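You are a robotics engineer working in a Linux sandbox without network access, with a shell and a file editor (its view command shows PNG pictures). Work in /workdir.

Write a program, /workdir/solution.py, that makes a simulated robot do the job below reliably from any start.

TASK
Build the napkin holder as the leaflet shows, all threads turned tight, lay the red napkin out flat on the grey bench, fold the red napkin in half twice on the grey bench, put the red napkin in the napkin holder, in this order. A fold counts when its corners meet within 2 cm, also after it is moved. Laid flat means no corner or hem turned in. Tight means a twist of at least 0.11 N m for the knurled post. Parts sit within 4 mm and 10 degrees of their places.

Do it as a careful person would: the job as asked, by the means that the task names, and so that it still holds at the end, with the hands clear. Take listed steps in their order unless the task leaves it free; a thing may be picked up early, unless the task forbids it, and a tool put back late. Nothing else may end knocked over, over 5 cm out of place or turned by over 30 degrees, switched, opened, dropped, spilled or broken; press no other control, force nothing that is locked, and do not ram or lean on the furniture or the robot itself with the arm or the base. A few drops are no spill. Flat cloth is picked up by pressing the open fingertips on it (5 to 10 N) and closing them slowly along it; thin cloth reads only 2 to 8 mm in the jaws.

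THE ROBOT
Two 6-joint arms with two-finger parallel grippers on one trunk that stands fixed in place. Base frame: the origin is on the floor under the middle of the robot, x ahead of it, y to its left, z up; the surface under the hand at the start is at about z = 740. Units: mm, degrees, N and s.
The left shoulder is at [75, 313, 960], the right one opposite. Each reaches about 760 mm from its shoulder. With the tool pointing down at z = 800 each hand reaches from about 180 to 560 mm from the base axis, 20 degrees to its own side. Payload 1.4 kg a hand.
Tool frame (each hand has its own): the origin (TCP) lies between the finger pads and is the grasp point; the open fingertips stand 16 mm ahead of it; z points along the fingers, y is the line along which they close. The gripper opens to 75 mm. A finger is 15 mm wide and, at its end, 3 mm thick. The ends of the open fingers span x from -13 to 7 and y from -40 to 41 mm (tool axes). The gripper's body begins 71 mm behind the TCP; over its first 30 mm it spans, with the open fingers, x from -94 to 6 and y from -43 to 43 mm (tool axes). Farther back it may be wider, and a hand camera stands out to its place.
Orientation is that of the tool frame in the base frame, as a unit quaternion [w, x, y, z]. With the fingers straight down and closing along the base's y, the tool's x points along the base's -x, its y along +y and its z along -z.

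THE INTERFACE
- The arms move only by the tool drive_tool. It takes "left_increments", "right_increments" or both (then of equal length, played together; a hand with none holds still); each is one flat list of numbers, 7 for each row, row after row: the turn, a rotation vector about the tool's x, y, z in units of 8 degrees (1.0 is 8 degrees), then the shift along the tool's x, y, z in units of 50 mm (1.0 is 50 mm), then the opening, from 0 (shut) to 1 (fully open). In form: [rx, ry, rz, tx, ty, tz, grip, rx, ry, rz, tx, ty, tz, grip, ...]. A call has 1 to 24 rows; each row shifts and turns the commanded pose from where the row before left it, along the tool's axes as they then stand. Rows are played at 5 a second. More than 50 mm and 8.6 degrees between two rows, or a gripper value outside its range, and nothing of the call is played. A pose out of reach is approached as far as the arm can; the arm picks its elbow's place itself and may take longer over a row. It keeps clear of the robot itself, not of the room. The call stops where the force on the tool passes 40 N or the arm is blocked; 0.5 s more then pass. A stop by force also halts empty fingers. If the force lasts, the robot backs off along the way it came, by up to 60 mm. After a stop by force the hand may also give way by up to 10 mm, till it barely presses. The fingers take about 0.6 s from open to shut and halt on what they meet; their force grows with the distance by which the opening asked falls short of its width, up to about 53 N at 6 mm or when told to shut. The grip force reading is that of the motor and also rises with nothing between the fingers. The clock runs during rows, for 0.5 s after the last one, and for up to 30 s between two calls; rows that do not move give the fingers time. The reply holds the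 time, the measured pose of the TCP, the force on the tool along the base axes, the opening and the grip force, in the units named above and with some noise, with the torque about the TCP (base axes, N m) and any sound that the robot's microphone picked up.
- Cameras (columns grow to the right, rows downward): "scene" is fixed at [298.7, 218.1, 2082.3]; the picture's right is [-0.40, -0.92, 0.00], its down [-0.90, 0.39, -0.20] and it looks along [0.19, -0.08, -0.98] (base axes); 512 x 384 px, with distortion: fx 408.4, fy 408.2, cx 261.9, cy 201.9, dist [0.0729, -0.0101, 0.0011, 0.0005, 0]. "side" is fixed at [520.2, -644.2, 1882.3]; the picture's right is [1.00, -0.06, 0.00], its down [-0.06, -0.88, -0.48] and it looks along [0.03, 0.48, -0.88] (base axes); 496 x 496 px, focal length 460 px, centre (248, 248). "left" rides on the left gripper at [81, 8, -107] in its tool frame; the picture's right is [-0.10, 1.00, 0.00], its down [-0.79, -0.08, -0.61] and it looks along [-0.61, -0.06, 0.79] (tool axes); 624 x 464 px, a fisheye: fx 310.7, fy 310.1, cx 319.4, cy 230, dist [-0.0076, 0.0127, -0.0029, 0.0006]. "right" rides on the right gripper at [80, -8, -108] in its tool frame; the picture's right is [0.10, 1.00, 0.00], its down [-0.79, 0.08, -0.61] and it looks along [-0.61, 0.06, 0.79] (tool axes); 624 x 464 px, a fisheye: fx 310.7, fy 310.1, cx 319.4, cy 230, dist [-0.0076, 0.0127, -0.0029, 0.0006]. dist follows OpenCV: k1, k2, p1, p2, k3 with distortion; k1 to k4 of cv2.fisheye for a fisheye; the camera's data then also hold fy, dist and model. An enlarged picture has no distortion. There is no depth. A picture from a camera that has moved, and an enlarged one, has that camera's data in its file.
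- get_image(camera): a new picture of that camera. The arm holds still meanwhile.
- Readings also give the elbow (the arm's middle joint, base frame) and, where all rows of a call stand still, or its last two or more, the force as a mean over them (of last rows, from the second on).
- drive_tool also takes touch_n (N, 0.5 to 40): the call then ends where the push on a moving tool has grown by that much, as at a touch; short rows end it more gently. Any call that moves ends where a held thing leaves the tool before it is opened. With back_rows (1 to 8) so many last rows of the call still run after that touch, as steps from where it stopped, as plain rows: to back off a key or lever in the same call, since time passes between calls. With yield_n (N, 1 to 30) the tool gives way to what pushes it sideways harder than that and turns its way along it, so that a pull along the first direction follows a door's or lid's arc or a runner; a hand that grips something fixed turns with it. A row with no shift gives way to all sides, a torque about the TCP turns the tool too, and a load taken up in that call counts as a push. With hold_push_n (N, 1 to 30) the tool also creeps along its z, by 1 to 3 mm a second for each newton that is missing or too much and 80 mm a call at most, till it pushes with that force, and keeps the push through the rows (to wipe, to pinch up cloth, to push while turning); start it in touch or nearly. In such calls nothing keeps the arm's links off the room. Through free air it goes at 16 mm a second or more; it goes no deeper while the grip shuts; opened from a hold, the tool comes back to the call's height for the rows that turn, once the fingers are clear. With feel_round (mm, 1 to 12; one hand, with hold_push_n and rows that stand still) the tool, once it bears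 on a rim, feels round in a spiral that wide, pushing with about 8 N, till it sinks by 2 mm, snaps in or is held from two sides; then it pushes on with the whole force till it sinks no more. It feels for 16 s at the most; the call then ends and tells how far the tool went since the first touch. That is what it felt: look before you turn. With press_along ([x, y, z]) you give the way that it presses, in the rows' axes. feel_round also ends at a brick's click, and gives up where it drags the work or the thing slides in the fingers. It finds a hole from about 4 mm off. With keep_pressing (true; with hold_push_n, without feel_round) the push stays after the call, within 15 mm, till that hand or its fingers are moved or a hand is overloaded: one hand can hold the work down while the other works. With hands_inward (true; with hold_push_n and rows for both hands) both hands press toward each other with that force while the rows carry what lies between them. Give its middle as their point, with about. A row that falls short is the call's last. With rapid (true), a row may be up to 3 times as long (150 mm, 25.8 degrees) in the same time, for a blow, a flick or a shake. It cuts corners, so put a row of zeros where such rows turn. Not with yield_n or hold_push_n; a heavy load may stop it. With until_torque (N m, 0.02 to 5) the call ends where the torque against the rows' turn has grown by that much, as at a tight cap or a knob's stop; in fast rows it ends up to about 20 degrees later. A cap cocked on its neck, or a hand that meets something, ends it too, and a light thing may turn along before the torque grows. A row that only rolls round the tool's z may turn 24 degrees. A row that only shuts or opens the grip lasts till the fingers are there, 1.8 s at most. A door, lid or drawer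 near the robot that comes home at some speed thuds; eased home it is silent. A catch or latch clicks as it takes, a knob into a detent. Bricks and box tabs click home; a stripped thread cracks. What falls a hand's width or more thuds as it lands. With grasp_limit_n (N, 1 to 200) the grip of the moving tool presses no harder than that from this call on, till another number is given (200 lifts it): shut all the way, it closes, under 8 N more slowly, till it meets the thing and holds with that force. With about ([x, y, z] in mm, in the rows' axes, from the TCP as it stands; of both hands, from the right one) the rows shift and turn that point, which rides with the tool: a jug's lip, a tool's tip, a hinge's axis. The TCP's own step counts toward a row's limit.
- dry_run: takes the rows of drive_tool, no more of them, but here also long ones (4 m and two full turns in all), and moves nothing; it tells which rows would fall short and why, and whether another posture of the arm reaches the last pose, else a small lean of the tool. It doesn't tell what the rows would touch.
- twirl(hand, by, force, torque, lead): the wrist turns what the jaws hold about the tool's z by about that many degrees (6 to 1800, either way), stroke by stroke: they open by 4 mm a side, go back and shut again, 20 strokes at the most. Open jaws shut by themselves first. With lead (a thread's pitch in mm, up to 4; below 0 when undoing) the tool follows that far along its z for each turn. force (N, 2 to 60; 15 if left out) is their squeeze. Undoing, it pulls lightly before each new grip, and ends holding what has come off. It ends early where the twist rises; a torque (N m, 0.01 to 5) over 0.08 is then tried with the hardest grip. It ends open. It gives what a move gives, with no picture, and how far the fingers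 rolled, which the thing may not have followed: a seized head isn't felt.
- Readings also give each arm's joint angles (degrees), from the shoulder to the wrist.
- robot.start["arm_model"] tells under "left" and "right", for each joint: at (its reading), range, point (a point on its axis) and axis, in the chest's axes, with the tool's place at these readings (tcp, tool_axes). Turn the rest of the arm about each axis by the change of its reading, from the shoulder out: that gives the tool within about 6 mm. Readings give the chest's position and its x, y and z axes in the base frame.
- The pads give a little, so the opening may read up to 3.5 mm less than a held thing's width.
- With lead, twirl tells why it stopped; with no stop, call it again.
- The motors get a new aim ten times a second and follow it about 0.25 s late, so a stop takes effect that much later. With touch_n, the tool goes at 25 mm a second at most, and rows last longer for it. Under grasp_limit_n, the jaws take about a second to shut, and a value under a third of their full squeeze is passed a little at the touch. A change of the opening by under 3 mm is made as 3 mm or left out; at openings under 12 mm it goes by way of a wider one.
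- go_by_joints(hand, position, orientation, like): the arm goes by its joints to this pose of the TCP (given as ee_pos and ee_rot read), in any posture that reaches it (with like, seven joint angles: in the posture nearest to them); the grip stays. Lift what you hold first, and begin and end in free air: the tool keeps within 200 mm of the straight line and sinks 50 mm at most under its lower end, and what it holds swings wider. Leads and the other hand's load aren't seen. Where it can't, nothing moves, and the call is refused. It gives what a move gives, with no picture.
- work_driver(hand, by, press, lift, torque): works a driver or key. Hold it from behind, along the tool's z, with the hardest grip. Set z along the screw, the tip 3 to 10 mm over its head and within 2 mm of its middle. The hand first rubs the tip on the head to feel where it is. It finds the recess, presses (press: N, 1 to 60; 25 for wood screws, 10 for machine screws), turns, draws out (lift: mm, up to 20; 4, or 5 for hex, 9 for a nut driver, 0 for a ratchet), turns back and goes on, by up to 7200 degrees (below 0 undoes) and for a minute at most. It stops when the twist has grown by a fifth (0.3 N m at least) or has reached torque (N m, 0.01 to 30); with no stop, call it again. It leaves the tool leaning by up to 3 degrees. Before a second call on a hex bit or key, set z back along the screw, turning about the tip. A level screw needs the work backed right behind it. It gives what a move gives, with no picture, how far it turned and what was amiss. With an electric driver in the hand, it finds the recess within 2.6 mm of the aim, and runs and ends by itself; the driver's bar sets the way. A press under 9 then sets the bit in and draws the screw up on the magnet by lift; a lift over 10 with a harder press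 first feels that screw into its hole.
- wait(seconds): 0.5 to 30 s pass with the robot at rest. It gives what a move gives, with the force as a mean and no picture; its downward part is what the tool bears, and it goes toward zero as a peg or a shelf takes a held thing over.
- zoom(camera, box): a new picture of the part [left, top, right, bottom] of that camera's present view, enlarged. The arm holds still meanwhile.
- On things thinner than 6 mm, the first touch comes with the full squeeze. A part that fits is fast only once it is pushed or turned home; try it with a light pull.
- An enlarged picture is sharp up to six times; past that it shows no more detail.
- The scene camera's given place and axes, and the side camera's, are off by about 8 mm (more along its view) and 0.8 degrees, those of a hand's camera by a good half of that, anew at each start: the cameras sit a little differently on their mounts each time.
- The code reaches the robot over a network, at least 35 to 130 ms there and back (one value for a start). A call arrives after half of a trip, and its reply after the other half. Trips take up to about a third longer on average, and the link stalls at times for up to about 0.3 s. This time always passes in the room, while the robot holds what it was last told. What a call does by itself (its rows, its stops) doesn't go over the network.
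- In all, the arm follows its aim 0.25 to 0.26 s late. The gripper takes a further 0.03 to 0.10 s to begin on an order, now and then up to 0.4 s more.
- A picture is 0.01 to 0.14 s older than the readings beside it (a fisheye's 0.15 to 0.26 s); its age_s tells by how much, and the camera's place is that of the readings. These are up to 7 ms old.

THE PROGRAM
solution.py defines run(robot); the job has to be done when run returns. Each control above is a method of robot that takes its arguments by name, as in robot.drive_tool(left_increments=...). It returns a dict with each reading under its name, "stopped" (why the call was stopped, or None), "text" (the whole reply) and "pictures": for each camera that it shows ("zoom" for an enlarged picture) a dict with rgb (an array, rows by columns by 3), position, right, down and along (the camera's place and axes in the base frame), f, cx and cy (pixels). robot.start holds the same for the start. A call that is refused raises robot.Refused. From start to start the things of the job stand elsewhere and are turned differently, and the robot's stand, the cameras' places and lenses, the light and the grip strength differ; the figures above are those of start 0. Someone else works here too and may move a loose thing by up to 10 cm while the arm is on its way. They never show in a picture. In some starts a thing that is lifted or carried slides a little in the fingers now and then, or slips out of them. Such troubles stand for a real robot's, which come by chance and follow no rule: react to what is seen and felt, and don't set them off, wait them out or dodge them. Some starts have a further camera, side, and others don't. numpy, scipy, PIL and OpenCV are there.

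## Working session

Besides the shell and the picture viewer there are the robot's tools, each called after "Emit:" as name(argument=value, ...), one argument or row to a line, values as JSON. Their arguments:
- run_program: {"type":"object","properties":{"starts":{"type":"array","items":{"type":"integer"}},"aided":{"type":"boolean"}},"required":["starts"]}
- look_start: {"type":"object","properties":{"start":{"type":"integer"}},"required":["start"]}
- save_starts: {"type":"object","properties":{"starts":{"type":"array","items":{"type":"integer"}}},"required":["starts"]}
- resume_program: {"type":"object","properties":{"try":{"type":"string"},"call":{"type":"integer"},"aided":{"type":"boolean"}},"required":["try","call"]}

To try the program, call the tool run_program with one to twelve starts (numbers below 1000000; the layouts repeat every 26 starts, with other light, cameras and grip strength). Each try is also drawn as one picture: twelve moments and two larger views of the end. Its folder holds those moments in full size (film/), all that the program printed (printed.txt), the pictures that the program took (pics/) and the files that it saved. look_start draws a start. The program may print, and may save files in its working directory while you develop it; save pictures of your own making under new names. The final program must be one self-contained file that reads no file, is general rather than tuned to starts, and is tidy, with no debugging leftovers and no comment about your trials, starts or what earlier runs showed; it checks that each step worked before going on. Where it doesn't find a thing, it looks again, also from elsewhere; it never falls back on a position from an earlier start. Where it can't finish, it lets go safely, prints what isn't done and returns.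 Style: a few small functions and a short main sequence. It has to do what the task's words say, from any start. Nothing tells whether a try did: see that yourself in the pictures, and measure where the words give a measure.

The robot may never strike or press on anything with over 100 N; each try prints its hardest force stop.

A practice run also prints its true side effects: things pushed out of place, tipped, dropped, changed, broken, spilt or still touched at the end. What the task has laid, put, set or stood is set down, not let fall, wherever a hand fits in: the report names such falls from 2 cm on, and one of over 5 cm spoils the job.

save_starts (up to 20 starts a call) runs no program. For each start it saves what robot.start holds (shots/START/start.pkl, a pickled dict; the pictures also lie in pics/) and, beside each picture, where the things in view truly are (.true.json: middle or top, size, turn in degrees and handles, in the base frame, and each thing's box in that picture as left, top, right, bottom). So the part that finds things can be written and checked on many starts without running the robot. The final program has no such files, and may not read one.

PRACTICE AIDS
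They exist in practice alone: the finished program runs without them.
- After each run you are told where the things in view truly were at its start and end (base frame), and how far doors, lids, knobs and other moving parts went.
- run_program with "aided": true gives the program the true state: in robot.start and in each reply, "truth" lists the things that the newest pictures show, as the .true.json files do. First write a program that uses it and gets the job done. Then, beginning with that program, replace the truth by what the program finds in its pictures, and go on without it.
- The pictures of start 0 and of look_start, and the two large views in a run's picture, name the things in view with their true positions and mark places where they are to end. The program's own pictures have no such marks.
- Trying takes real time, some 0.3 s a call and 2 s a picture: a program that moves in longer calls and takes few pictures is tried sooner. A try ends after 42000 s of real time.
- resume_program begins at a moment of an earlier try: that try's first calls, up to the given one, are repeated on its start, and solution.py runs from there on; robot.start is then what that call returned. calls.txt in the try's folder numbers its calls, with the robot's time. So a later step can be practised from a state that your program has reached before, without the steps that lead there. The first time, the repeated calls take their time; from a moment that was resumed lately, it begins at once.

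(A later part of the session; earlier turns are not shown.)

```bash
cd /workdir && cat src/a_zshapes.py src/b_robot.py src/c_plan.py
```

```text
# ---------------------------------------------------------------- shapes

FINGER_TIP = np.array([[6.0, 0.3, 16], [-5.7, 0.3, 16], [6.0, 2.8, 16], [-5.7, 2.8, 16], [6.55, 0.3, 12.1], [6.55, 3.2, 12.1],
                       [6.56, 0.3, -11.3], [6.56, 7.4, -11.3], [-26.8, 0.3, -11.3]])
FINGER_ROOT = np.r_[FINGER_TIP[-3:], [[6.7, 5.1, -53], [6.7, 24.8, -53], [-52.4, 5.1, -44.1]]]


def gripper(width, look=None):
    """The hand as its own camera sees it."""
    fingers = [Solid((part + [0, width / 2, 0]) * [1, s, 1], look) for s in (1, -1) for part in (FINGER_TIP, FINGER_ROOT)]
    return fingers + [Solid(box((-60, 10), (-width / 2 - 32, width / 2 + 32), (-100, -52)))]


BENCH_SIZE = np.array([790.0, 1190.0])
HOLDER_HALF, HOLDER_TOP = 142.0, 8.0
BOARD_HALF, BOARD_TOP = np.array([75.0, 150.0]), 9.0
SOCKET_X, SOCKET_Y, SOCKET_TOP = 131.0, 81.0, 25.0
STUD_X, STUD_Y, STUD_TOP = 60.0, 131.0, 22.0
SLOT_Y, SLOT_TOP = -130.5, 21.0

HOLDER = ([Solid(box((-HOLDER_HALF, HOLDER_HALF), (-HOLDER_HALF, HOLDER_HALF), (0, HOLDER_TOP)), "wood", hides=False),
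           Solid(box((-39, 39), (SLOT_Y - 6, SLOT_Y + 6), (HOLDER_TOP, SLOT_TOP)), "dark")]
          + [Solid(rod((x, y, HOLDER_TOP), (x, y, SOCKET_TOP), 8, 8))
             for x in (-SOCKET_X, SOCKET_X) for y in (-SOCKET_Y, SOCKET_Y)])
BOARD = [Solid(box((-BOARD_HALF[0], BOARD_HALF[0]), (-BOARD_HALF[1], BOARD_HALF[1]), (0, BOARD_TOP)), "wood", hides=False)]
BOARD += [Solid(rod((x, y, BOARD_TOP), (x, y, 31), 9, 8)) for x in (-35, 35) for y in (-22, 140)]


class Block:
    """An obstacle: a box about a pose, grown by a radius."""

    def __init__(self, centre, half, radius=0.0):
        self.back, self.half, self.radius = inv(centre), np.asarray(half, float), radius
        self.centre, self.reach = at(centre), norm(self.half) + radius

    def distance(self, points):
        over = np.abs(carry(self.back, points)) - self.half
        return norm(np.maximum(over, 0)) + np.minimum(over.max(-1), 0) - self.radius


def capsule(a, b, radius):
    a, b = np.asarray(a, float), np.asarray(b, float)
    return Block(frame((a + b) / 2, b - a, np.eye(3)[np.abs(b - a).argmin()]), (0, 0, norm(b - a) / 2), radius)


def hand_balls(width):
    """Balls (centre, radius) that cover the hand and wrist, in the tool's frame."""
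    balls = []
    for z, low, thick in ((14, -5, 3), (7, -9, 4.5), (0, -14, 5.5), (-10, -22, 7.5), (-20, -30, 11.5),
                          (-32, -40, 16), (-46, -56, 22), (-60, -92, 25)):
        radius = thick / 2
        for x in np.linspace(low + radius, 7 - radius, int((7 - low) / max(thick, 7)) + 2):
            balls += [(x, s * (width / 2 + radius), z, radius) for s in (1, -1)]
    balls += [(x, y, -84, 17) for x in (-76, -44, -12) for y in (-30, 0, 30)]
    balls += [(-44, 0, z, 34) for z in (-115, -145)] + [(-44, 0, -180, 46), (-44, 0, -225, 50)]
    balls += [(x, 0, -120, 10) for x in (10, 30, 50, 70)] + [(90, 0, -118, 28)]
    return np.array(balls)


# ---------------------------------------------------------------- moving the arms

JAW_SPAN = 75.0


class Hand:
    """One arm. Poses are true ones: the motors' readings corrected by `offsets` and `base`."""

    def __init__(self, rig, name, side):
        self.rig, self.name, self.side = rig, name, side
        self.offsets, self.base = np.zeros(6), np.zeros(3)
        self.update(rig.robot.start)
        self.command = self.read.copy()
        self.opening = self.width
        self.mount = inv(self.read) @ View(rig.robot.start["pictures"][name]).pose
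        self.part = self.grasp = None

    def update(self, reply):
        w, x, y, z = reply[self.name + "_ee_rot"]
        self.read = pose(reply[self.name + "_ee_pos"], Rotation.from_quat([x, y, z, w]).as_matrix())
        self.width = reply[self.name + "_grip_width"]
        self.force = np.array(reply.get(self.name + "_mean force", reply[self.name + "_wrist_force"]))

    def motor_joints(self, read):
        q = inverse(self.side, read)
        if np.isnan(q).any():
            q = inverse(self.side, moved(read, 3 * unit(shoulder(self.side) - at(read)) * [1, 1, 0]))
        return q

    def true(self, read):
        return moved(forward(self.side, self.motor_joints(read) + self.offsets), self.base)

    def joints(self, tools):
        """Motor angles for one or many true poses."""
        tools = np.array(tools)
        tools[..., :3, 3] -= self.base
        return inverse(self.side, tools) - self.offsets

    def slack(self, tools):
        return joint_slack(self.joints(tools))

    @property
    def pose(self):
        return self.true(self.read)

    @property
    def aim(self):
        return self.true(self.command)

    def line(self, goal, step=45.0, start=None):
        """Poses along the straight way to the goal."""
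        start = self.aim if start is None else start
        length, angle = apart(start, goal)
        count = int(max(1, np.ceil(length / step), np.ceil(angle / 7.5)))
        return [blend(start, goal, (i + 1) / count) for i in range(count)]

    def arc(self, goal, start=None):
        """Poses along the way on which all joints turn evenly."""
        start = self.aim if start is None else start
        q0, q1 = self.joints(start), self.joints(goal)
        count = max(2, int(np.abs(q1 - q0).max() / 7))
        while True:
            path = [moved(forward(self.side, q + self.offsets), self.base) for q in np.linspace(q0, q1, count + 1)]
            steps = np.array([apart(a, b) for a, b in zip(path, path[1:])]).max(0) / [45, 7.5]
            if steps.max() <= 1:
                return path[1:]
            count = max(count + 1, int(count * steps.max()))

    def rows(self, path):
        """Turn (pose, opening) pairs into increments, and advance the commanded pose."""
        out = []
        for goal, opening in path:
            q = self.joints(goal)
            if not joint_slack(q) > -6:
                raise Failed(f"the {self.name} hand cannot reach {at(goal).round()}")
            command = forward(self.side, q)
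            step = untwist(inv(self.command) @ command)
            out += [*(step[3:] / 8), *(step[:3] / 50), np.clip(opening / JAW_SPAN, 0, 1)]
            self.command, self.opening = command, opening
        return [float(v) for v in out]

    def follow(self, poses, opening=None, **options):
        opening = self.opening if opening is None else opening
        return self.rig.drive({self: [(p, opening) for p in poses]}, **options)

    def go(self, goal, step=45.0, opening=None, **options):
        return self.follow(self.line(goal, step), opening, **options)

    def nudge(self, by, step=45.0, **options):
        return self.go(moved(self.aim, by), step, **options)

    def jaws(self, opening, **options):
        """Set the opening and give the fingers time."""
        self.follow([self.aim] * 2, opening, **options)
        return self.width

    def settle(self, goal, within=1.0, tries=5):
        return self.rig.settle({self: goal}, within, tries)

    def corrected(self, goal, gain=0.8):
        """The aim that should bring the soft joints from where they rest to the goal."""
        q = self.joints(self.aim) + gain * (self.joints(goal) - self.joints(self.pose))
        aim = moved(forward(self.side, q + self.offsets), self.base) if joint_slack(q) > -6 else goal
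        return aim if apart(aim, goal)[0] < 18 else goal

    def picture(self):
        return self.mounted(self.rig.picture(self.name))

    def mounted(self, view):
        view.hand, view.tool, view.width = self, self.pose, self.width
        view.pose = view.tool @ self.mount
        return view


class Rig:
    """The robot with both hands and its cameras."""

    def __init__(self, robot):
        self.robot = robot
        self.left, self.right = Hand(self, "left", 1), Hand(self, "right", -1)
        self.hands = (self.left, self.right)
        self.scene_pose = View(robot.start["pictures"]["scene"]).pose

    def other(self, hand):
        return self.left if hand is self.right else self.right

    def update(self, reply):
        for hand in self.hands:
            hand.update(reply)
        return reply

    def drive(self, paths, **options):
        count = max(len(path) for path in paths.values())
        paths = {hand: path + path[-1:] * (count - len(path)) for hand, path in paths.items()}
        for first in range(0, count, 24):
            rows = {hand.name + "_increments": hand.rows(path[first:first + 24]) for hand, path in paths.items()}
            reply = self.update(self.robot.drive_tool(**rows, **options))
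            if reply["stopped"]:
                for hand in paths:
                    hand.command = hand.read.copy()
                break
        return reply

    def settle(self, goals, within=1.0, tries=5):
        """Correct the aims till the hands rest at their goals."""
        for _ in range(tries):
            off = {hand: goal for hand, goal in goals.items()
                   if np.any(np.array(apart(hand.pose, goal)) > [within, 0.5 * within])}
            if not off:
                break
            self.drive({hand: [(p, hand.opening) for p in hand.line(hand.corrected(goal))] for hand, goal in off.items()})

    def picture(self, camera):
        return View(self.robot.get_image(camera=camera)["pictures"][camera])

    def overview(self):
        view = self.picture("scene")
        view.pose = self.scene_pose
        return view

    def zoom(self, view, points, least=80):
        """An enlarged picture of the part of a view that holds the points."""
        pixels = np.clip(view.project(points), 0, view.size)
        half = np.maximum(np.ptp(pixels, axis=0) / 2 + 6, least / 2 * view.size / view.size.max())
        half = np.minimum(half, view.size / 2)
        middle = np.clip((pixels.min(0) + pixels.max(0)) / 2, half, view.size - half)
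        corners = [int(round(v)) for v in np.r_[middle - half, middle + half]]
        camera = view.hand.name if view.hand else "scene"
        near = View(self.robot.zoom(camera=camera, box=corners)["pictures"]["zoom"])
        near.pose, near.hand, near.tool, near.width = view.pose, view.hand, view.tool, view.width
        return near


# ---------------------------------------------------------------- the room, and ways through it

TRUNK = [Block(shift(0, 0, 895), (120, 400, 25)), Block(shift(0, 0, 1000), (0, 0, 600), 45)]


class Room:
    """What is known of the bench and the things on it."""

    def __init__(self, robot):
        self.rig = Rig(robot)
        self.bench = self.holder = self.board = None
        self.parts, self.heaps = [], []

    def fixtures(self):
        """The trunk and bench, and walls that may stand beside and behind the bench."""
        x, y = BENCH_SIZE / 2
        return TRUNK + [Block(self.bench @ shift(z=-200), (x, y, 200)),
                        Block(self.bench @ shift(y=y + 215), (2000, 200, 2000)),
                        Block(self.bench @ shift(x=x + 200), (200, 2000, 2000))]

    def obstacles(self, hand=None, without=()):
        blocks = self.fixtures() + self.heaps
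        if self.holder is not None:
            blocks += [Block(self.holder, (HOLDER_HALF, HOLDER_HALF, HOLDER_TOP)), Block(self.board, (*BOARD_HALF, BOARD_TOP))]
            blocks += [capsule(*carry(self.board, [(x, y, 5), (x, y, 24)]), 8) for x in (-35, 35) for y in (-22, 140)]
        for part in self.parts:
            if part not in without and part.pose is not None and (hand is None or hand.part is not part):
                blocks += part.blocks()
        return blocks

    def clearance(self, hand, tools, width=None, without=(), other=None, load=True):
        """For each tool pose, the least distance from the hand and its load to anything else."""
        tools = np.asarray(tools).reshape(-1, 4, 4)
        balls = hand_balls(hand.opening if width is None else width)
        if hand.part is not None and load:
            balls = np.r_[balls, place_balls(hand.grasp, hand.part.balls)]
        points = np.einsum("nij,kj->nki", tools[:, :3, :3], balls[:, :3]) + tools[:, None, :3, 3]
        least = np.full(len(tools), 200.0)
        for block in self.obstacles(hand, without):
            near = norm(tools[:, :3, 3] - block.centre) < block.reach + 340
            if near.any():
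                least[near] = np.minimum(least[near], (block.distance(points[near]) - balls[:, 3]).min(1))
        partner = self.rig.other(hand)
        if other is not False:
            theirs = arm_balls(partner, partner.aim if other is None else other)
            theirs = theirs[theirs[:, 3] > 9]
            least = np.minimum(least, (norm(points[:, balls[:, 3] > 9, None] - theirs[:, :3])
                                       - balls[balls[:, 3] > 9, 3:] - theirs[:, 3]).min((1, 2)))
        return least


def place_balls(t, balls):
    return np.c_[carry(t, balls[:, :3]), balls[:, 3]]


def arm_balls(hand, tool):
    upper, fore, wrist, _ = arm_frames(hand.side, hand.joints(tool))
    links = np.r_[np.linspace(at(upper), at(fore), 5), np.linspace(at(fore), at(wrist), 5)]
    return np.r_[place_balls(tool, hand_balls(hand.opening)), np.c_[links, np.full(10, 50.0)]]


def route(room, hand, goal, margin=12.0):
    """A free way through the air to the goal, as poses."""
    start = hand.aim
    ends = room.clearance(hand, [start, goal])
    best, best_gap = None, -np.inf
    for rise_start, rise_goal, by_home in ((0, 0, 0), (50, 50, 0), (0, 90, 0), (90, 0, 0), (110, 110, 0), (60, 60, 1), (0, 0, 1)):
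        stops = [moved(start, rise_start * Z), *[rest_pose(hand)] * by_home, moved(goal, rise_goal * Z)]
        if hand.slack(stops).min() < (0.5 if rise_start or rise_goal else -6):
            continue
        path = hand.line(stops[0]) if rise_start else []
        for a, b in zip(stops, stops[1:]):
            path += hand.arc(b, a)
        path += hand.line(goal, start=stops[-1]) if rise_goal else []
        dense = [blend(a, b, share) for a, b in zip([start] + path, path) for share in (0.5, 1.0)]
        gone = np.array([[apart(p, end)[0] for end in (start, goal)] for p in dense])
        wanted = np.minimum(margin, (ends - 2 + 0.15 * gone).min(1))
        gap = (room.clearance(hand, dense) - wanted).min()
        if gap > best_gap:
            best, best_gap = path, gap
        if gap >= 0:
            break
    if best_gap < -8:
        raise Failed(f"no free way for the {hand.name} hand to {at(goal).round()}")
    return best


def travel(room, hand, goal, opening=None):
    for _ in range(3):
        path = route(room, hand, goal)
        if not hand.follow(path + path[-1:], opening)["stopped"]:
            return
    raise Failed(f"the {hand.name} hand is blocked")


def rest_pose(hand):
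    return shift(290, 340 * hand.side, 960) @ DOWN


def rest(room, *hands):
    for hand in hands:
        if apart(hand.aim, rest_pose(hand))[0] > 15:
            travel(room, hand, rest_pose(hand))


def attitudes(tilts=(0, 15, 30, 45), step=15):
    """Tool orientations that lean from straight down by the given angles."""
    leans = [np.eye(4)] * (0 in tilts) + [turn(turn(Z, a)[:3, 0], t) for t in tilts if t for a in range(0, 360, 30)]
    return np.array([lean @ turn(Z, yaw) @ DOWN for lean in leans for yaw in range(0, 360, step)])


ATTITUDES = attitudes((0, 15, 30, 45, 60, 75))


def lookouts(room, hand, point, distances, lowest=850.0, gaze=(-0.3, 0, 1)):
    """Free, reachable tool poses whose camera has the point in the open part of its picture."""
    tools = np.concatenate([ATTITUDES] * len(distances))
    sight = np.repeat(distances, len(ATTITUDES))[:, None] * unit(gaze) + at(hand.mount)
    tools[:, :3, 3] = point - np.einsum("nij,nj->ni", tools[:, :3, :3], sight)
    tools = tools[(hand.slack(tools) > 6) & (tools[:, 2, 3] > lowest)]
    return tools[room.clearance(hand, tools, JAW_SPAN if hand.part is None else None) > 25] if len(tools) else tools


def gaze_of(hand, tools, point):
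    return unit(point - (tools @ hand.mount)[..., :3, 3])


def look_at(room, hand, point, distance, along=-Z, lowest=850.0):
    """Move a hand's camera so that it sees the point along about the given direction."""
    for stretch in (1.0, 1.3, 1.7, 2.3):
        tools = lookouts(room, hand, point, [distance * stretch], lowest)
        if len(tools):
            effort = np.abs(hand.joints(tools) - hand.joints(hand.aim)).sum(1)
            travel(room, hand, tools[np.argmax(gaze_of(hand, tools, point) @ unit(along) - effort / 1500)])
            return hand.picture()
    raise Failed(f"the {hand.name} hand cannot look at {point.round()}")
```

```bash
cd /workdir && cat src/d_survey.py dev/devtail.py dev/util.py build.py dev/c2.py dev/mont.py
```

```text
# ---------------------------------------------------------------- finding the bench and boards, and calibrating

WIDE_SEARCH, NEAR_SEARCH, FINE_SEARCH = (50, 35, 25, 18, 12, 8, 5, 3, 2), (16, 11, 8, 5, 3, 2), (6, 4, 3, 2)


class Plan:
    """A picture redrawn as seen from straight above, for one height."""

    def __init__(self, view, z, low, high, cell):
        self.low, self.cell = np.asarray(low, float), cell
        self.points = np.dstack(np.meshgrid(np.arange(low[0], high[0], cell), np.arange(low[1], high[1], cell), [z], indexing="ij"))
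        pixels = view.project(self.points)
        self.seen = view.inside(pixels)
        self.rgb = sample(view.rgb, pixels)
        self.logs = np.log(cv2.GaussianBlur(self.rgb.astype(np.float32), (0, 0), 0.8) + 20)

    def cells(self, points):
        return (np.asarray(points)[..., :2] - self.low) / self.cell

    def place(self, cells):
        return self.low + np.asarray(cells) * self.cell


def best_rectangle(plan, score, half, band, yaws):
    """The flat pose of the rectangle that has the highest scores just inside and the lowest just outside."""
    span = int((norm(half) + band) / plan.cell) + 1
    grid = np.dstack(np.mgrid[-span:span + 1, -span:span + 1]) * plan.cell
    best = (-np.inf, None)
    for yaw in yaws:
        over = (np.abs(grid @ turn(Z, yaw)[:2, :2]) - half).max(-1)
        kernel = np.float32(-np.sign(over) * (np.abs(over) < band))
        match = cv2.filter2D(np.float32(score * plan.seen), -1, kernel, borderType=cv2.BORDER_CONSTANT)
        cell = np.unravel_index(match.argmax(), match.shape)
        if match[cell] > best[0]:
            best = (match[cell], flat_pose(*plan.place(cell), yaw))
    return best[1]


def within(points, centre, half):
    return (np.abs(carry(inv(centre), points)[..., :2]) < half).all(-1)


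def find_bench(view):
    plan = Plan(view, BENCH_Z, (-300, -1400), (1400, 1000), 10.0)
    warmth = plan.logs[..., 0] - plan.logs[..., 2]
    score = np.clip(ndimage.median_filter(warmth, 15) - warmth, -0.04, 0.04)
    return best_rectangle(plan, score, BENCH_SIZE / 2, 40, range(-60, 61, 3))


def bench_colours(plan, bench):
    """Redness, yellowness and lightness, relative to the bench's grey."""
    logs = plan.logs - np.median(plan.logs[plan.seen & within(plan.points, bench, BENCH_SIZE / 2)], axis=0)
    return logs[..., 0] - logs[..., 1], logs[..., 1] - logs[..., 2], logs.mean(-1)


def find_boards(room, view):
    """Rough poses of the holder and the parts board, but for turns that leave their outlines alike."""
    plan = Plan(view, BENCH_Z + 8, (-200, -1100), (1000, 900), 5.0)
    red, yellow, _ = bench_colours(plan, room.bench)
    wood = (yellow > 0.2) & (red > 0.05) & (red < 1.3 * yellow) & within(plan.points, room.bench, BENCH_SIZE / 2)
    holder = best_rectangle(plan, wood, np.full(2, HOLDER_HALF), 40, range(0, 90, 2))
    wood &= ~within(plan.points, holder, HOLDER_HALF + 20)
    return holder, best_rectangle(plan, wood, BOARD_HALF, 40, range(0, 180, 2))


def own_hand(view, camera):
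    """The looking hand, as a screen that hides things."""
    return [(camera[:1], gripper(view.width))] if view.hand else []


def oriented(view, guess, turns, mark, look):
    """Of the turns of a board that look alike, the one with its mark where the picture has it."""
    options = [guess @ turn(Z, a) for a in turns]
    scores = [np.sort(sample(tone(view, look), view.project(carry(t, mark))[None])[0])[-len(mark) // 3:].mean() for t in options]
    return options[int(np.argmax(scores))]


SLOT_MARK = box(np.linspace(-30, 30, 7), (SLOT_Y - 3, SLOT_Y, SLOT_Y + 3), (SLOT_TOP - 2,))
STAND_MARK = box(np.linspace(-30, 30, 7), (-132, -128, -124), (25, 35, 45))


def calibrate_mount(hand, views):
    """Find how the camera sits on the hand from the fingers' outlines."""
    mount = Unknown(hand.mount, 4.0, 0.3)
    if fit([Sight(v, [mount], [], gripper(v.width, "dark")) for v in views], [mount], WIDE_SEARCH[1:]) < 0.5:
        raise Failed(f"the {hand.name} camera does not show the fingers")
    hand.mount = mount.value


class Calibration:
    """Joint offsets of both arms, the scene camera's pose and the boards' places, from sightings of the boards."""

    def __init__(self, room, scene):
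        self.room, self.scene, self.sightings = room, scene, []
        self.guesses = (room.holder, room.board, scene.pose)
        self.x = np.zeros(30)
        self.spread = np.r_[[0.7, 0.9, 0.9, 4, 3, 3, 18, 14, 8] * 2, [25, 25, 3] * 2, [6, 6, 9, 0.6, 0.6, 0.6]]

    def add(self, view, name, reaches=WIDE_SEARCH):
        hand, shape = view.hand, {"holder": HOLDER, "board": BOARD}[name]
        camera = Unknown(view.tool if hand else view.pose, 15 if hand else 25, 4 if hand else 1.5)
        chain = [camera, hand.mount] if hand else [camera]
        sight = Sight(view, chain, [getattr(self.room, name)], shape, own_hand(view, chain))
        if fit([sight], [camera], reaches) < 0.55:
            return False
        slop = np.diag(np.square([0.8] * 3 + [0.15] * 3 if hand else [0.3] * 3 + [0.02] * 3))
        self.sightings.append((hand, hand and hand.motor_joints(hand.read), name, inv(getattr(self.room, name)) @ camera.value,
                               np.linalg.inv(np.linalg.cholesky(camera.covariance + slop))))
        self.solve()
        return True

    def unpack(self, x):
        x = x * self.spread
        arms = {hand: (x[9 * i:9 * i + 6], x[9 * i + 6:9 * i + 9]) for i, hand in enumerate(self.room.rig.hands)}
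        boards = {name: self.guesses[i] @ flat_pose(*x[18 + 3 * i:21 + 3 * i], z=0) for i, name in enumerate(("holder", "board"))}
        return arms, boards, self.guesses[2] @ twist(x[24:])

    def errors(self, x):
        arms, boards, scene = self.unpack(x)
        out = [x]
        for hand, joints, name, seen, weight in self.sightings:
            camera = moved(forward(hand.side, joints + arms[hand][0]), arms[hand][1]) if hand else scene
            error = weight @ untwist(inv(boards[name] @ seen) @ camera)
            out.append(error / (1 + error @ error / 25) ** 0.25)
        return np.concatenate(out)

    def solve(self):
        self.x = least_squares(self.errors, self.x, method="lm", xtol=1e-3, ftol=1e-3).x
        arms, boards, self.room.rig.scene_pose = self.unpack(self.x)
        self.room.holder, self.room.board = boards["holder"], boards["board"]
        for hand, (offsets, base) in arms.items():
            hand.offsets, hand.base = offsets, base


def varied_lookouts(room, hand, point, distances, count):
    """Poses that see the point from above, with joint angles as unlike each other as can be."""
    tools = lookouts(room, hand, point, distances, 880)
    steep = -gaze_of(hand, tools, point)[:, 2] if len(tools) else np.zeros(0)
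    tools = tools[steep > min(0.75, steep.max(initial=0) - 0.1)]
    joints, chosen = hand.joints(tools) * [2, 1, 1, 1, 1, 0.5], []
    gaps = np.full(len(tools), np.inf)
    while len(chosen) < min(count, len(tools)):
        chosen.append(int(gaps.argmax()) if chosen else int(norm(joints - joints.mean(0)).argmin()))
        gaps = np.minimum(gaps, norm(joints - joints[chosen[-1]]))
    return tools[sorted(chosen, key=lambda i: joints[i, 5])]


def survey(room):
    """Find the bench, the holder and the parts board, and calibrate arms and cameras on them."""
    rig = room.rig
    room.bench = find_bench(View(rig.robot.start["pictures"]["scene"]))
    for hand in rig.hands:
        travel(room, hand, shift(240, 130 * hand.side, 990) @ turn(Z, -25 * hand.side) @ DOWN, JAW_SPAN)
    scene = rig.overview()
    room.holder, room.board = find_boards(room, scene)
    room.holder = oriented(rig.zoom(scene, carry(room.holder, HOLDER[0].points)), room.holder, (0, 90, 180, 270), SLOT_MARK, "dark")
    room.board = oriented(rig.zoom(scene, carry(room.board, BOARD[0].points * 1.1)), room.board, (0, 180), STAND_MARK, "teal")
    calibration = Calibration(room, scene)
    for name in ("holder", "board"):
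        calibration.add(rig.zoom(scene, carry(getattr(room, name), box((-170, 170), (-170, 170), (0,)))), name, WIDE_SEARCH[2:])
        scene.pose = rig.scene_pose
    rest(room, *rig.hands)
    for hand, own, far in ((rig.right, "holder", "board"), (rig.left, "board", "holder")):
        views = [look_at(room, hand, at(getattr(room, own)), 380, lowest=900)]
        for opening in (40, JAW_SPAN):
            hand.jaws(opening)
            views.append(hand.picture())
        calibrate_mount(hand, views)
        good = 0
        for name, distances, count in ((own, (300, 400), 6), (far, (450, 560), 2)):
            for tool in varied_lookouts(room, hand, at(getattr(room, name)), distances, count):
                travel(room, hand, tool)
                good += calibration.add(hand.picture(), name, WIDE_SEARCH if good < 3 else NEAR_SEARCH)
        if good < 3:
            raise Failed(f"the {hand.name} camera does not show the boards")
        rest(room, hand)
    return calibration


import pickle as _pk, time as _tm
np.set_printoptions(precision=1, suppress=True, linewidth=170)
class _Log:
    """dev wrapper: records every call"""
    def __init__(s, robot):
        s._r = robot; s.start = robot.start; s.Refused = robot.Refused; s.n = 0; s.last = robot.start; s.truth = robot.start.get('truth', [])
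        s.f = open('calls.pkl', 'wb'); _pk.dump(('start', {}, robot.start), s.f); s.t0 = _tm.time()
    def __getattr__(s, name):
        def call(**k):
            r = getattr(s._r, name)(**k); s.n += 1; s.last = r
            if 'truth' in r: s.truth = r['truth']
            _pk.dump((name, k, r), s.f); s.f.flush()
            if r.get('stopped'): print('   [%d stopped] %s' % (s.n, r['stopped'][:150]))
            for key in r:
                if 'sound' in key or 'heard' in key: print('   [%d %s] %s' % (s.n, key, r[key]))
            return r
        return call
def things(rig, name):
    return [t for t in rig.robot.truth if t['name'] == name]
import json,pickle,sys
sys.path.insert(0,'/workdir/dev')
from lib import *
from PIL import Image
from mont import mont
np.set_printoptions(precision=2,suppress=True,linewidth=170)
def loadpic(path):
    d=json.load(open(path.replace('.png','.json'))); d['rgb']=np.array(Image.open(path).convert('RGB')); return View(d)
def calls(run):
    f=open(f'/workdir/runs/{run}/calls.pkl','rb'); out=[]
    while True:
        try: out.append(pickle.load(f))
        except EOFError: return out
def save(p,rgb): Image.fromarray(rgb).save(p)
def shot(i): return pickle.load(open(f'/workdir/shots/{i}/start.pkl','rb'))
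def truth(i): return json.load(open(f'/workdir/shots/{i}/pics/000_scene.true.json'))['things']
def readpose(r,h):
    w,x,y,z=r[h+'_ee_rot']; return pose(r[h+'_ee_pos'],Rotation.from_quat([x,y,z,w]).as_matrix())
def draw(sights,scale=1,crop=False):
    v=sights[0].view; im=cv2.resize(v.rgb,None,fx=scale,fy=scale,interpolation=cv2.INTER_CUBIC); U=[]
    for s in sights:
        p=s.contour(4.0)[0]; U.append(v.pixels(p))
        for u in v.pixels(p): cv2.circle(im,tuple(int(a*16) for a in (u+.5)*scale-.5),12,(255,0,255),-1,cv2.LINE_AA,4)
        if hasattr(s,'rays'):
            ok=np.abs(s.misses())<2.5*s.noise
            for u,o in zip(v.pixels(s.rays),ok): cv2.circle(im,tuple(int(a*16) for a in (u+.5)*scale-.5),12,(0,255,0) if o else (255,0,0),-1,cv2.LINE_AA,4)
    if crop and len(np.concatenate(U)):
        U=np.concatenate(U)*scale; a=np.maximum(U.min(0)-25,0).astype(int); b=(U.max(0)+25).astype(int); im=im[a[1]:b[1],a[0]:b[0]]
    return im
def handviews(run):
    """(hand, view, last reading) for each hand picture"""
    out=[];last=None
    for n,a,r in calls(run):
        if 'left_ee_pos' in r: last=r
        if n=='get_image' and a['camera'] in('left','right'): out.append((a['camera'],View(r['pictures'][a['camera']]),last))
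    return out
def sildist(solids,T,rays):
    d=[(rays@s.placed(T).outline()[2].T).max(1) for s in solids if s.look]
    return np.min(d,0)
def refine_shape(P,sigma,groups,iters=3):
    """groups: list of (unknowns,[(sight,shapefn)]); joint GN with Schur complement"""
    P0=P.copy();P=P.copy()
    for it in range(iters):
        A=np.diag(1/sigma**2);b=(P-P0)/sigma**2;keep=[];allr=[]
        for us,ss in groups:
            def f(P): return np.concatenate([sildist(fn(P),s.relation(),s.rays)*s.view.focal[0]/s.noise for s,fn in ss])
            r=f(P);allr.append(r);w=1/(1+(r/2)**2)**2
            Jp=np.array([(f(P+0.02*e)-r)/0.02 for e in np.eye(len(P))]);Ju=[]
            for u in us:
                for k in range(6):
                    u.step[k]+=.005;Ju.append((f(P)-r)/.005);u.step[k]-=.005
            Ju=np.array(Ju);st=np.concatenate([u.step for u in us])
            C=np.linalg.inv((Ju*w)@Ju.T+np.eye(len(st)));B=(Jp*w)@Ju.T;g=(Ju*w)@r+st
            A+=(Jp*w)@Jp.T-B@C@B.T;b+=(Jp*w)@r-B@C@g;keep.append((us,C,B,g))
        dP=-np.linalg.solve(A,b);P+=dP
        for us,C,B,g in keep:
            for u,d in zip(us,(-C@(g+B.T@dP)).reshape(-1,6)): u.step+=d
        print('med',np.median(np.abs(np.concatenate(allr))),P)
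    return P
"""build.py [test.py]: concatenate src/*.py (+ dev tail + test) into solution.py"""
import sys,glob
src=''.join(open(f).read() for f in sorted(glob.glob('/workdir/src/*.py')))
open('/workdir/dev/lib.py','w').write(src)
if len(sys.argv)>1:
    src+=open('/workdir/dev/devtail.py').read()+'\n'+''.join(open(f).read()+'\n' for f in sys.argv[1:])
compile(src,'solution.py','exec')
open('/workdir/solution.py','w').write(src)
from util import *
import time
class Rm: pass
for i in range(26):
    v=View(shot(i)['pictures']['scene']); r=Rm(); t0=time.time(); r.bench=find_bench(v); h,b=find_boards(r,v); T=truth(i)
    g=lambda n:[t for t in T if t['name']==n]
    def e(P,t,m): 
        c=t.get('centre',t.get('top')); return (at(P)[:2]-c[:2]).round(), round((heading(P[:,0])-t['yaw']+m/2)%m-m/2)
    print(i,e(r.bench,dict(g('grey bench')[0],yaw=g('grey bench')[0]['yaw']+90),360),e(h,g('napkin holder')[0],90),e(b,g('rail board')[0],180) if g('rail board') else at(b),'%.1f'%(time.time()-t0))
import sys
from PIL import Image, ImageDraw
def mont(paths,out,cols=3,scale=1.0,labels=None):
    ims=[Image.open(p).convert('RGB') if isinstance(p,str) else Image.fromarray(p) for p in paths]
    ims=[i.resize((int(i.width*scale),int(i.height*scale)),Image.LANCZOS) for i in ims]
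    w=max(i.width for i in ims);h=max(i.height for i in ims)
    rows=(len(ims)+cols-1)//cols
    M=Image.new('RGB',(w*cols,h*rows))
    d=ImageDraw.Draw(M)
    for k,i in enumerate(ims):
        M.paste(i,((k%cols)*w,(k//cols)*h))
        l=labels[k] if labels else (paths[k][-28:] if isinstance(paths[k],str) else str(k))
        d.text(((k%cols)*w+3,(k//cols)*h+3),l,fill=(255,255,0),stroke_width=1,stroke_fill=(0,0,0))
    M.save(out)
if __name__=='__main__':
    mont(sys.argv[4:],sys.argv[1],int(sys.argv[2]),float(sys.argv[3]))
```

View /workdir/start0/pics/000_scene.png

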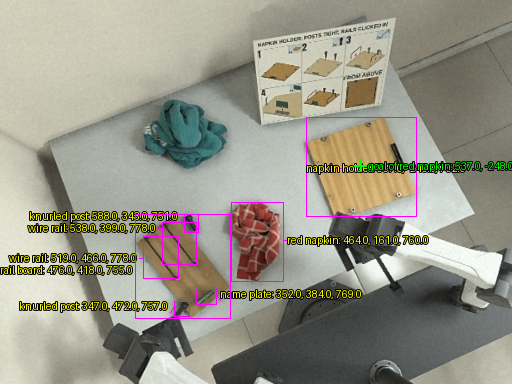

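```bash
cd /workdir && python3 build.py && cd dev && cat > c3.py <<'E'
from util import *
ims=[]
for i in (7,9,19,20,21,18):
    v=View(shot(i)['pictures']['scene']); b=find_bench(v); im=v.rgb.copy()
    p=v.project(carry(b,np.array([[-395,-595,0],[395,-595,0],[395,595,0],[-395,595,0]])))
    cv2.polylines(im,[p.astype(np.int32)],True,(255,0,255),1); ims.append(im)
mont(ims,'a.png',3)
E
python3 c3.py; python3 -c "
from util import *
for t in truth(0): print(t)"
```

```text
{'name': 'napkin holder', 'centre': [537.0, -248.0, 752.0], 'size': [284.0, 284.0, 25.0], 'yaw': -5.0, 'tilt': 0, 'foot_top_z': [740.0, 765.0], 'box': [306, 117, 416, 216]}
{'name': 'name plate', 'centre': [352.0, 384.0, 769.0], 'size': [70.0, 4.0, 40.0], 'yaw': -74.0, 'tilt': 0, 'foot_top_z': [749.0, 789.0], 'box': [196, 289, 216, 304]}
{'name': 'wire rail', 'centre': [519.0, 466.0, 778.0], 'size': [6.0, 168.0, 59.0], 'yaw': -74.0, 'tilt': 0, 'foot_top_z': [749.0, 808.0], 'box': [143, 236, 178, 278]}
{'name': 'knurled post', 'centre': [588.0, 343.0, 751.0], 'size': [25.0, 25.0, 56.0], 'yaw': -77.0, 'tilt': 84, 'foot_top_z': [731.0, 771.0], 'box': [184, 214, 198, 232]}
{'name': 'wire rail', 'centre': [538.0, 399.0, 778.0], 'size': [6.0, 168.0, 59.0], 'yaw': -74.0, 'tilt': 0, 'foot_top_z': [749.0, 808.0], 'box': [162, 222, 196, 264]}
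{'name': 'knurled post', 'centre': [347.0, 472.0, 757.0], 'size': [25.0, 25.0, 56.0], 'yaw': 119.0, 'tilt': 71, 'foot_top_z': [736.0, 778.0], 'box': [174, 301, 189, 316]}
{'name': 'red napkin', 'centre': [464.0, 161.0, 760.0], 'corners': [[367.0, 278.0, 741.0], [331.0, 215.0, 753.0], [498.0, 66.0, 756.0], [585.0, 175.0, 751.0]], 'top_z': 808.0, 'own_corners': [[499.0, 186.0, 740.0], [564.0, 106.0, 744.0], [428.0, 88.0, 741.0], [367.0, 278.0, 741.0]], 'lies_open': 0.23, 'box': [231, 202, 283, 281]}
{'name': 'grey bench', 'top': [648.0, 80.0, 740.0], 'size': [1190.0, 790.0], 'yaw': -90.0}
{'name': 'napkin holder', 'top': [537.0, -248.0, 752.0], 'size': [244.0, 244.0], 'yaw': -5.0}
{'name': 'rail board', 'centre': [476.0, 418.0, 755.0], 'size': [150.0, 300.0, 31.0], 'yaw': -74.0, 'tilt': 0, 'foot_top_z': [740.0, 771.0], 'box': [135, 214, 230, 318]}
```

View /workdir/dev/a.png

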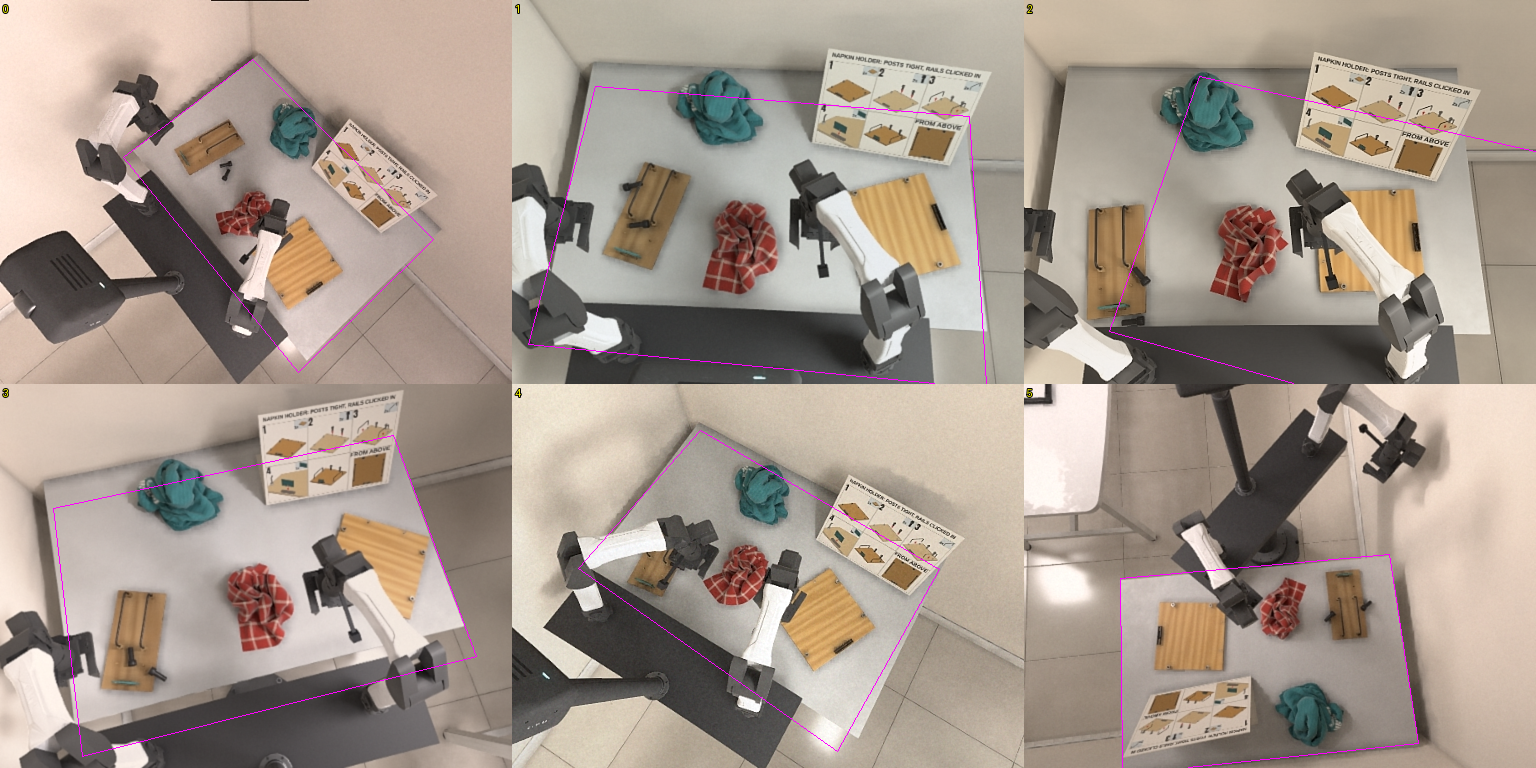

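```bash
cd /workdir && python3 - <<'E'
import re
s=open('src/d_survey.py').read()
old=s[s.index('def find_bench'):s.index('def bench_colours')]
new='''def find_bench(view):
    """The bench is a cooler grey than the walls and the floor."""
    plan = Plan(view, BENCH_Z, (-300, -1400), (1400, 1000), 10.0)
    light, warmth = plan.logs.mean(-1), plan.logs[..., 0] - plan.logs[..., 2]
    plain = plan.seen & (light > np.median(light[plan.seen]) - 0.45) & (np.abs(warmth - np.median(warmth[plan.seen])) < 0.2)
    around = ndimage.uniform_filter(warmth * plain, 21) / np.maximum(ndimage.uniform_filter(1.0 * plain, 21), 1e-3)
    return best_rectangle(plan, np.clip(around - warmth, -0.03, 0.03) * plain, BENCH_SIZE / 2, 50, range(-60, 61, 3))


'''
open('src/d_survey.py','w').write(s.replace(old,new))
E
python3 build.py; cd dev; python3 c2.py
```

```text
0 (array([-8.,  0.]), 0) (array([-2.,  8.]), -1) (array([-6.,  7.]), -2) 0.8
1 (array([-8.,  0.]), -3) (array([-15.,   9.]), -1) (array([3., 4.]), 0) 0.8
2 (array([-8., 10.]), 0) (array([-1., 11.]), 0) (array([-13.,  11.]), 3) 0.8
3 (array([  2., -10.]), 0) (array([-3., -7.]), -4) (array([-5., -1.]), -1) 0.8
4 (array([12.,  0.]), 0) (array([12., 11.]), -1) (array([13., 15.]), 0) 0.8
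5 (array([  2., -10.]), 0) (array([1., 1.]), -1) (array([ 2., -3.]), -1) 0.8
6 (array([ 22., -10.]), 0) (array([12.,  0.]), -5) (array([  4., -17.]), 0) 0.8
7 (array([  2., -20.]), 0) (array([  7., -13.]), 0) (array([ -2., -27.]), -5) 0.8
8 (array([-18.,   0.]), 0) (array([-18.,   2.]), -1) (array([-25.,  -6.]), 0) 0.8
9 (array([ 32., -10.]), 0) (array([17., -3.]), -1) (array([17., -6.]), 2) 0.8
10 (array([ -8., -20.]), 0) (array([ -5., -13.]), 0) (array([  2., -17.]), 3) 0.8
11 (array([-18.,  10.]), 0) (array([-18.,   3.]), 0) (array([-12.,   9.]), -2) 0.8
12 (array([-8., 20.]), 0) (array([-10.,  17.]), 0) (array([-15.,  11.]), 0) 0.8
13 (array([ 2., 10.]), 0) (array([ 5., 12.]), 0) (array([2., 7.]), -1) 0.8
14 (array([-8., 20.]), 0) (array([-17.,  23.]), 0) (array([-22.,  24.]), -2) 0.8
15 (array([-28.,   0.]), 0) (array([-22.,  -1.]), 2) (array([-31.,   8.]), -1) 0.8
16 (array([-18., -10.]), 0) (array([-13.,  -8.]), -1) (array([-10.,  -2.]), 0) 0.8
17 (array([12., 20.]), 0) (array([ 9., 15.]), 1) (array([12., 19.]), -2) 0.7
18 (array([ 0., -2.]), 0) (array([ 7., -8.]), -1) [ 605. -105.  740.] 0.8
19 (array([12., 10.]), 0) (array([ 1., 20.]), -2) (array([11., 21.]), -2) 0.7
20 (array([32.,  0.]), 0) (array([24.,  6.]), 0) (array([18., 11.]), 0) 0.8
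21 (array([ 42., -10.]), 0) (array([23.,  0.]), -1) (array([ 403., -755.]), 86) 0.8
22 (array([ -8., -10.]), 0) (array([-8., -9.]), 1) (array([-20., -19.]), 3) 0.8
23 (array([  2., -10.]), 0) (array([-9., -2.]), 0) (array([ -2., -11.]), -2) 0.8
24 (array([ -8., -20.]), 0) (array([ -1., -18.]), 1) (array([ -3., -13.]), 3) 0.8
25 (array([2., 0.]), 0) (array([8., 0.]), 0) (array([11.,  2.]), -1) 0.8
```

```bash
cd /workdir && cat > tests/survey.py <<'E'
def run(robot):
    robot = _Log(robot); t0=_tm.time()
    room = Room(robot)
    cal = survey(room)
    robot.get_image(camera='scene')
    for n, p in (('napkin holder', room.holder), ('rail board', room.board)):
        t = [t for t in robot.truth if t['name'] == n and 'centre' in t]
        if t: print(n, at(p)[:2] - t[0]['centre'][:2], round(wrap(heading(p[:, 0]) - t[0]['yaw']), 1))
    for h in room.rig.hands: print(h.name, h.offsets, h.base, len([s for s in cal.sightings if s[0] is h]))
    print('resid', norm(cal.errors(cal.x)[30:].reshape(-1, 6)), 'calls', robot.n, 'real', round(_tm.time() - t0), 'sim', robot.wait(seconds=0.5)['time'])
E
python3 build.py tests/survey.py
```

```text
(no output)
```

Emit:
run_program(
  starts=[0,21,18],
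  aided=true,
)

```text
start 0: the program ran to its end; ended at 105 s after 61 calls; force stops 0; side effects: none; picture: runs/007_start0/film.png
truly, at the start (base frame, mm): napkin holder middle [537.0, -248.0, 752.0], turned -5.0 degrees; name plate middle [352.0, 384.0, 769.0], turned -74.0 degrees; wire rail middle [519.0, 466.0, 778.0], turned -74.0 degrees; knurled post middle [588.0, 343.0, 751.0], turned -77.0 degrees; wire rail middle [538.0, 399.0, 778.0], turned -74.0 degrees; knurled post middle [347.0, 472.0, 757.0], turned 119.0 degrees; red napkin middle [464.0, 161.0, 760.0], its own corners [[499.0, 186.0, 740.0], [564.0, 106.0, 744.0], [428.0, 88.0, 741.0], [367.0, 278.0, 741.0]], 23% lying open; grey bench top [648.0, 80.0, 740.0], turned -90.0 degrees; napkin holder top [537.0, -248.0, 752.0], turned -5.0 degrees; rail board middle [476.0, 418.0, 755.0], turned -74.0 degrees
truly, at the end (base frame, mm): napkin holder middle [537.0, -248.0, 752.0], turned -5.0 degrees; name plate middle [352.0, 384.0, 769.0], turned -74.0 degrees; wire rail middle [519.0, 466.0, 778.0], turned -74.0 degrees; knurled post middle [588.0, 343.0, 751.0], turned -77.0 degrees; wire rail middle [538.0, 399.0, 778.0], turned -74.0 degrees; knurled post middle [347.0, 472.0, 757.0], turned 119.0 degrees; red napkin middle [464.0, 161.0, 760.0], its own corners [[499.0, 186.0, 740.0], [564.0, 106.0, 744.0], [428.0, 88.0, 741.0], [367.0, 278.0, 741.0]], 23% lying open; grey bench top [648.0, 80.0, 740.0], turned -90.0 degrees; napkin holder top [537.0, -248.0, 752.0], turned -5.0 degrees; rail board middle [476.0, 418.0, 755.0], turned -74.0 degrees
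napkin holder [-11.    2.4] 0.2
rail board [-13.6   8. ] -0.5
left [-0.2  0.8  0.3 -1.2 -1.1  1.3] [-14.5   7.8   8.9] 8
right [ 0.3 -0.2  0.3 -0.4 -0.5 -1.2] [-12.5  -1.9   0.2] 8
resid [2.6 2.2 2.1 2.7 2.8 2.4 1.1 2.4 3.5 5.2 1.8 2.1 2.1 3.3 4.2 3.  4.7 3.7] calls 60 real 90 sim 105.1

start 21: the program ran to its end; ended at 103 s after 60 calls; force stops 0; side effects: none; picture: runs/007_start21/film.png
truly, at the start (base frame, mm): napkin holder middle [452.0, -365.0, 752.0], turned -25.0 degrees; name plate middle [220.0, 283.0, 769.0], turned -82.0 degrees; wire rail middle [396.0, 342.0, 778.0], turned -82.0 degrees; knurled post middle [342.0, 221.0, 757.0], turned -28.0 degrees; wire rail middle [406.0, 273.0, 778.0], turned -82.0 degrees; knurled post middle [401.0, 136.0, 751.0], turned -104.0 degrees; red napkin middle [457.0, -10.0, 757.0], its own corners [[494.0, 35.0, 741.0], [542.0, -74.0, 744.0], [451.0, -112.0, 741.0], [341.0, 107.0, 741.0]], 30% lying open; grey bench top [548.0, -70.0, 740.0], turned -90.0 degrees; napkin holder top [452.0, -365.0, 752.0], turned -25.0 degrees; rail board middle [347.0, 300.0, 755.0], turned -82.0 degrees
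truly, at the end (base frame, mm): napkin holder middle [452.0, -365.0, 752.0], turned -25.0 degrees; name plate middle [220.0, 283.0, 769.0], turned -82.0 degrees; wire rail middle [396.0, 342.0, 778.0], turned -82.0 degrees; knurled post middle [342.0, 221.0, 757.0], turned -28.0 degrees; wire rail middle [406.0, 273.0, 778.0], turned -82.0 degrees; knurled post middle [401.0, 136.0, 751.0], turned -104.0 degrees; red napkin middle [457.0, -10.0, 757.0], its own corners [[494.0, 35.0, 741.0], [542.0, -74.0, 744.0], [451.0, -112.0, 741.0], [341.0, 107.0, 741.0]], 30% lying open; grey bench top [548.0, -70.0, 740.0], turned -90.0 degrees; napkin holder top [452.0, -365.0, 752.0], turned -25.0 degrees; rail board middle [347.0, 300.0, 755.0], turned -82.0 degrees
napkin holder [3.6 7.7] -0.4
rail board [ 1.2 13.3] -0.6
left [ 0.5  1.2 -0.8 -2.2  0.9  2.8] [-9.3 14.9  4.7] 8
right [ 0.   0.1  0.7  0.8 -1.   3. ] [10.6  3.3  1.1] 8
resid [3.3 1.9 2.3 2.3 1.8 1.9 2.9 1.8 3.3 1.8 1.7 4.2 2.2 2.  1.8 2.4 1.6 2.5] calls 59 real 88 sim 102.6

start 18: the program ran to its end; ended at 117 s after 63 calls; force stops 0; side effects: none; picture: runs/007_start18/film.png
truly, at the start (base frame, mm): napkin holder middle [173.0, -632.0, 752.0], turned -51.0 degrees; name plate middle [513.0, -8.0, 769.0], turned -135.0 degrees; wire rail middle [666.0, -113.0, 778.0], turned -135.0 degrees; knurled post middle [581.0, -189.0, 757.0], turned -141.0 degrees; wire rail middle [617.0, -162.0, 778.0], turned -135.0 degrees; knurled post middle [673.0, -49.0, 757.0], turned 76.0 degrees; red napkin middle [404.0, -313.0, 759.0], its own corners [[464.0, -322.0, 741.0], [422.0, -424.0, 744.0], [325.0, -356.0, 741.0], [416.0, -145.0, 741.0]], 27% lying open; grey bench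 top [480.0, -508.0, 740.0], turned -135.0 degrees; napkin holder top [173.0, -632.0, 752.0], turned -51.0 degrees
truly, at the end (base frame, mm): napkin holder middle [173.0, -632.0, 752.0], turned -51.0 degrees; name plate middle [513.0, -8.0, 769.0], turned -135.0 degrees; wire rail middle [666.0, -113.0, 778.0], turned -135.0 degrees; knurled post middle [581.0, -189.0, 757.0], turned -141.0 degrees; wire rail middle [617.0, -162.0, 778.0], turned -135.0 degrees; knurled post middle [673.0, -49.0, 757.0], turned 76.0 degrees; red napkin middle [404.0, -313.0, 759.0], its own corners [[464.0, -322.0, 741.0], [422.0, -424.0, 744.0], [325.0, -356.0, 741.0], [416.0, -145.0, 741.0]], 27% lying open; grey bench top [480.0, -508.0, 740.0], turned -135.0 degrees; napkin holder top [173.0, -632.0, 752.0], turned -51.0 degrees
napkin holder [4.6 0. ] -0.6
left [ 0.2  0.5  0.5 -0.2  0.1 -2. ] [9.7 3.9 5.6] 8
right [ 0.6 -0.6  0.6 -0.6  1.7  3.8] [ 5.7  2.1 -6.1] 8
resid [3.3 2.1 2.2 2.8 3.2 2.6 5.3 3.8 5.1 6.  1.2 1.4 3.4 1.4 1.4 2.6 4.5 4.6] calls 62 real 98 sim 117.4
```

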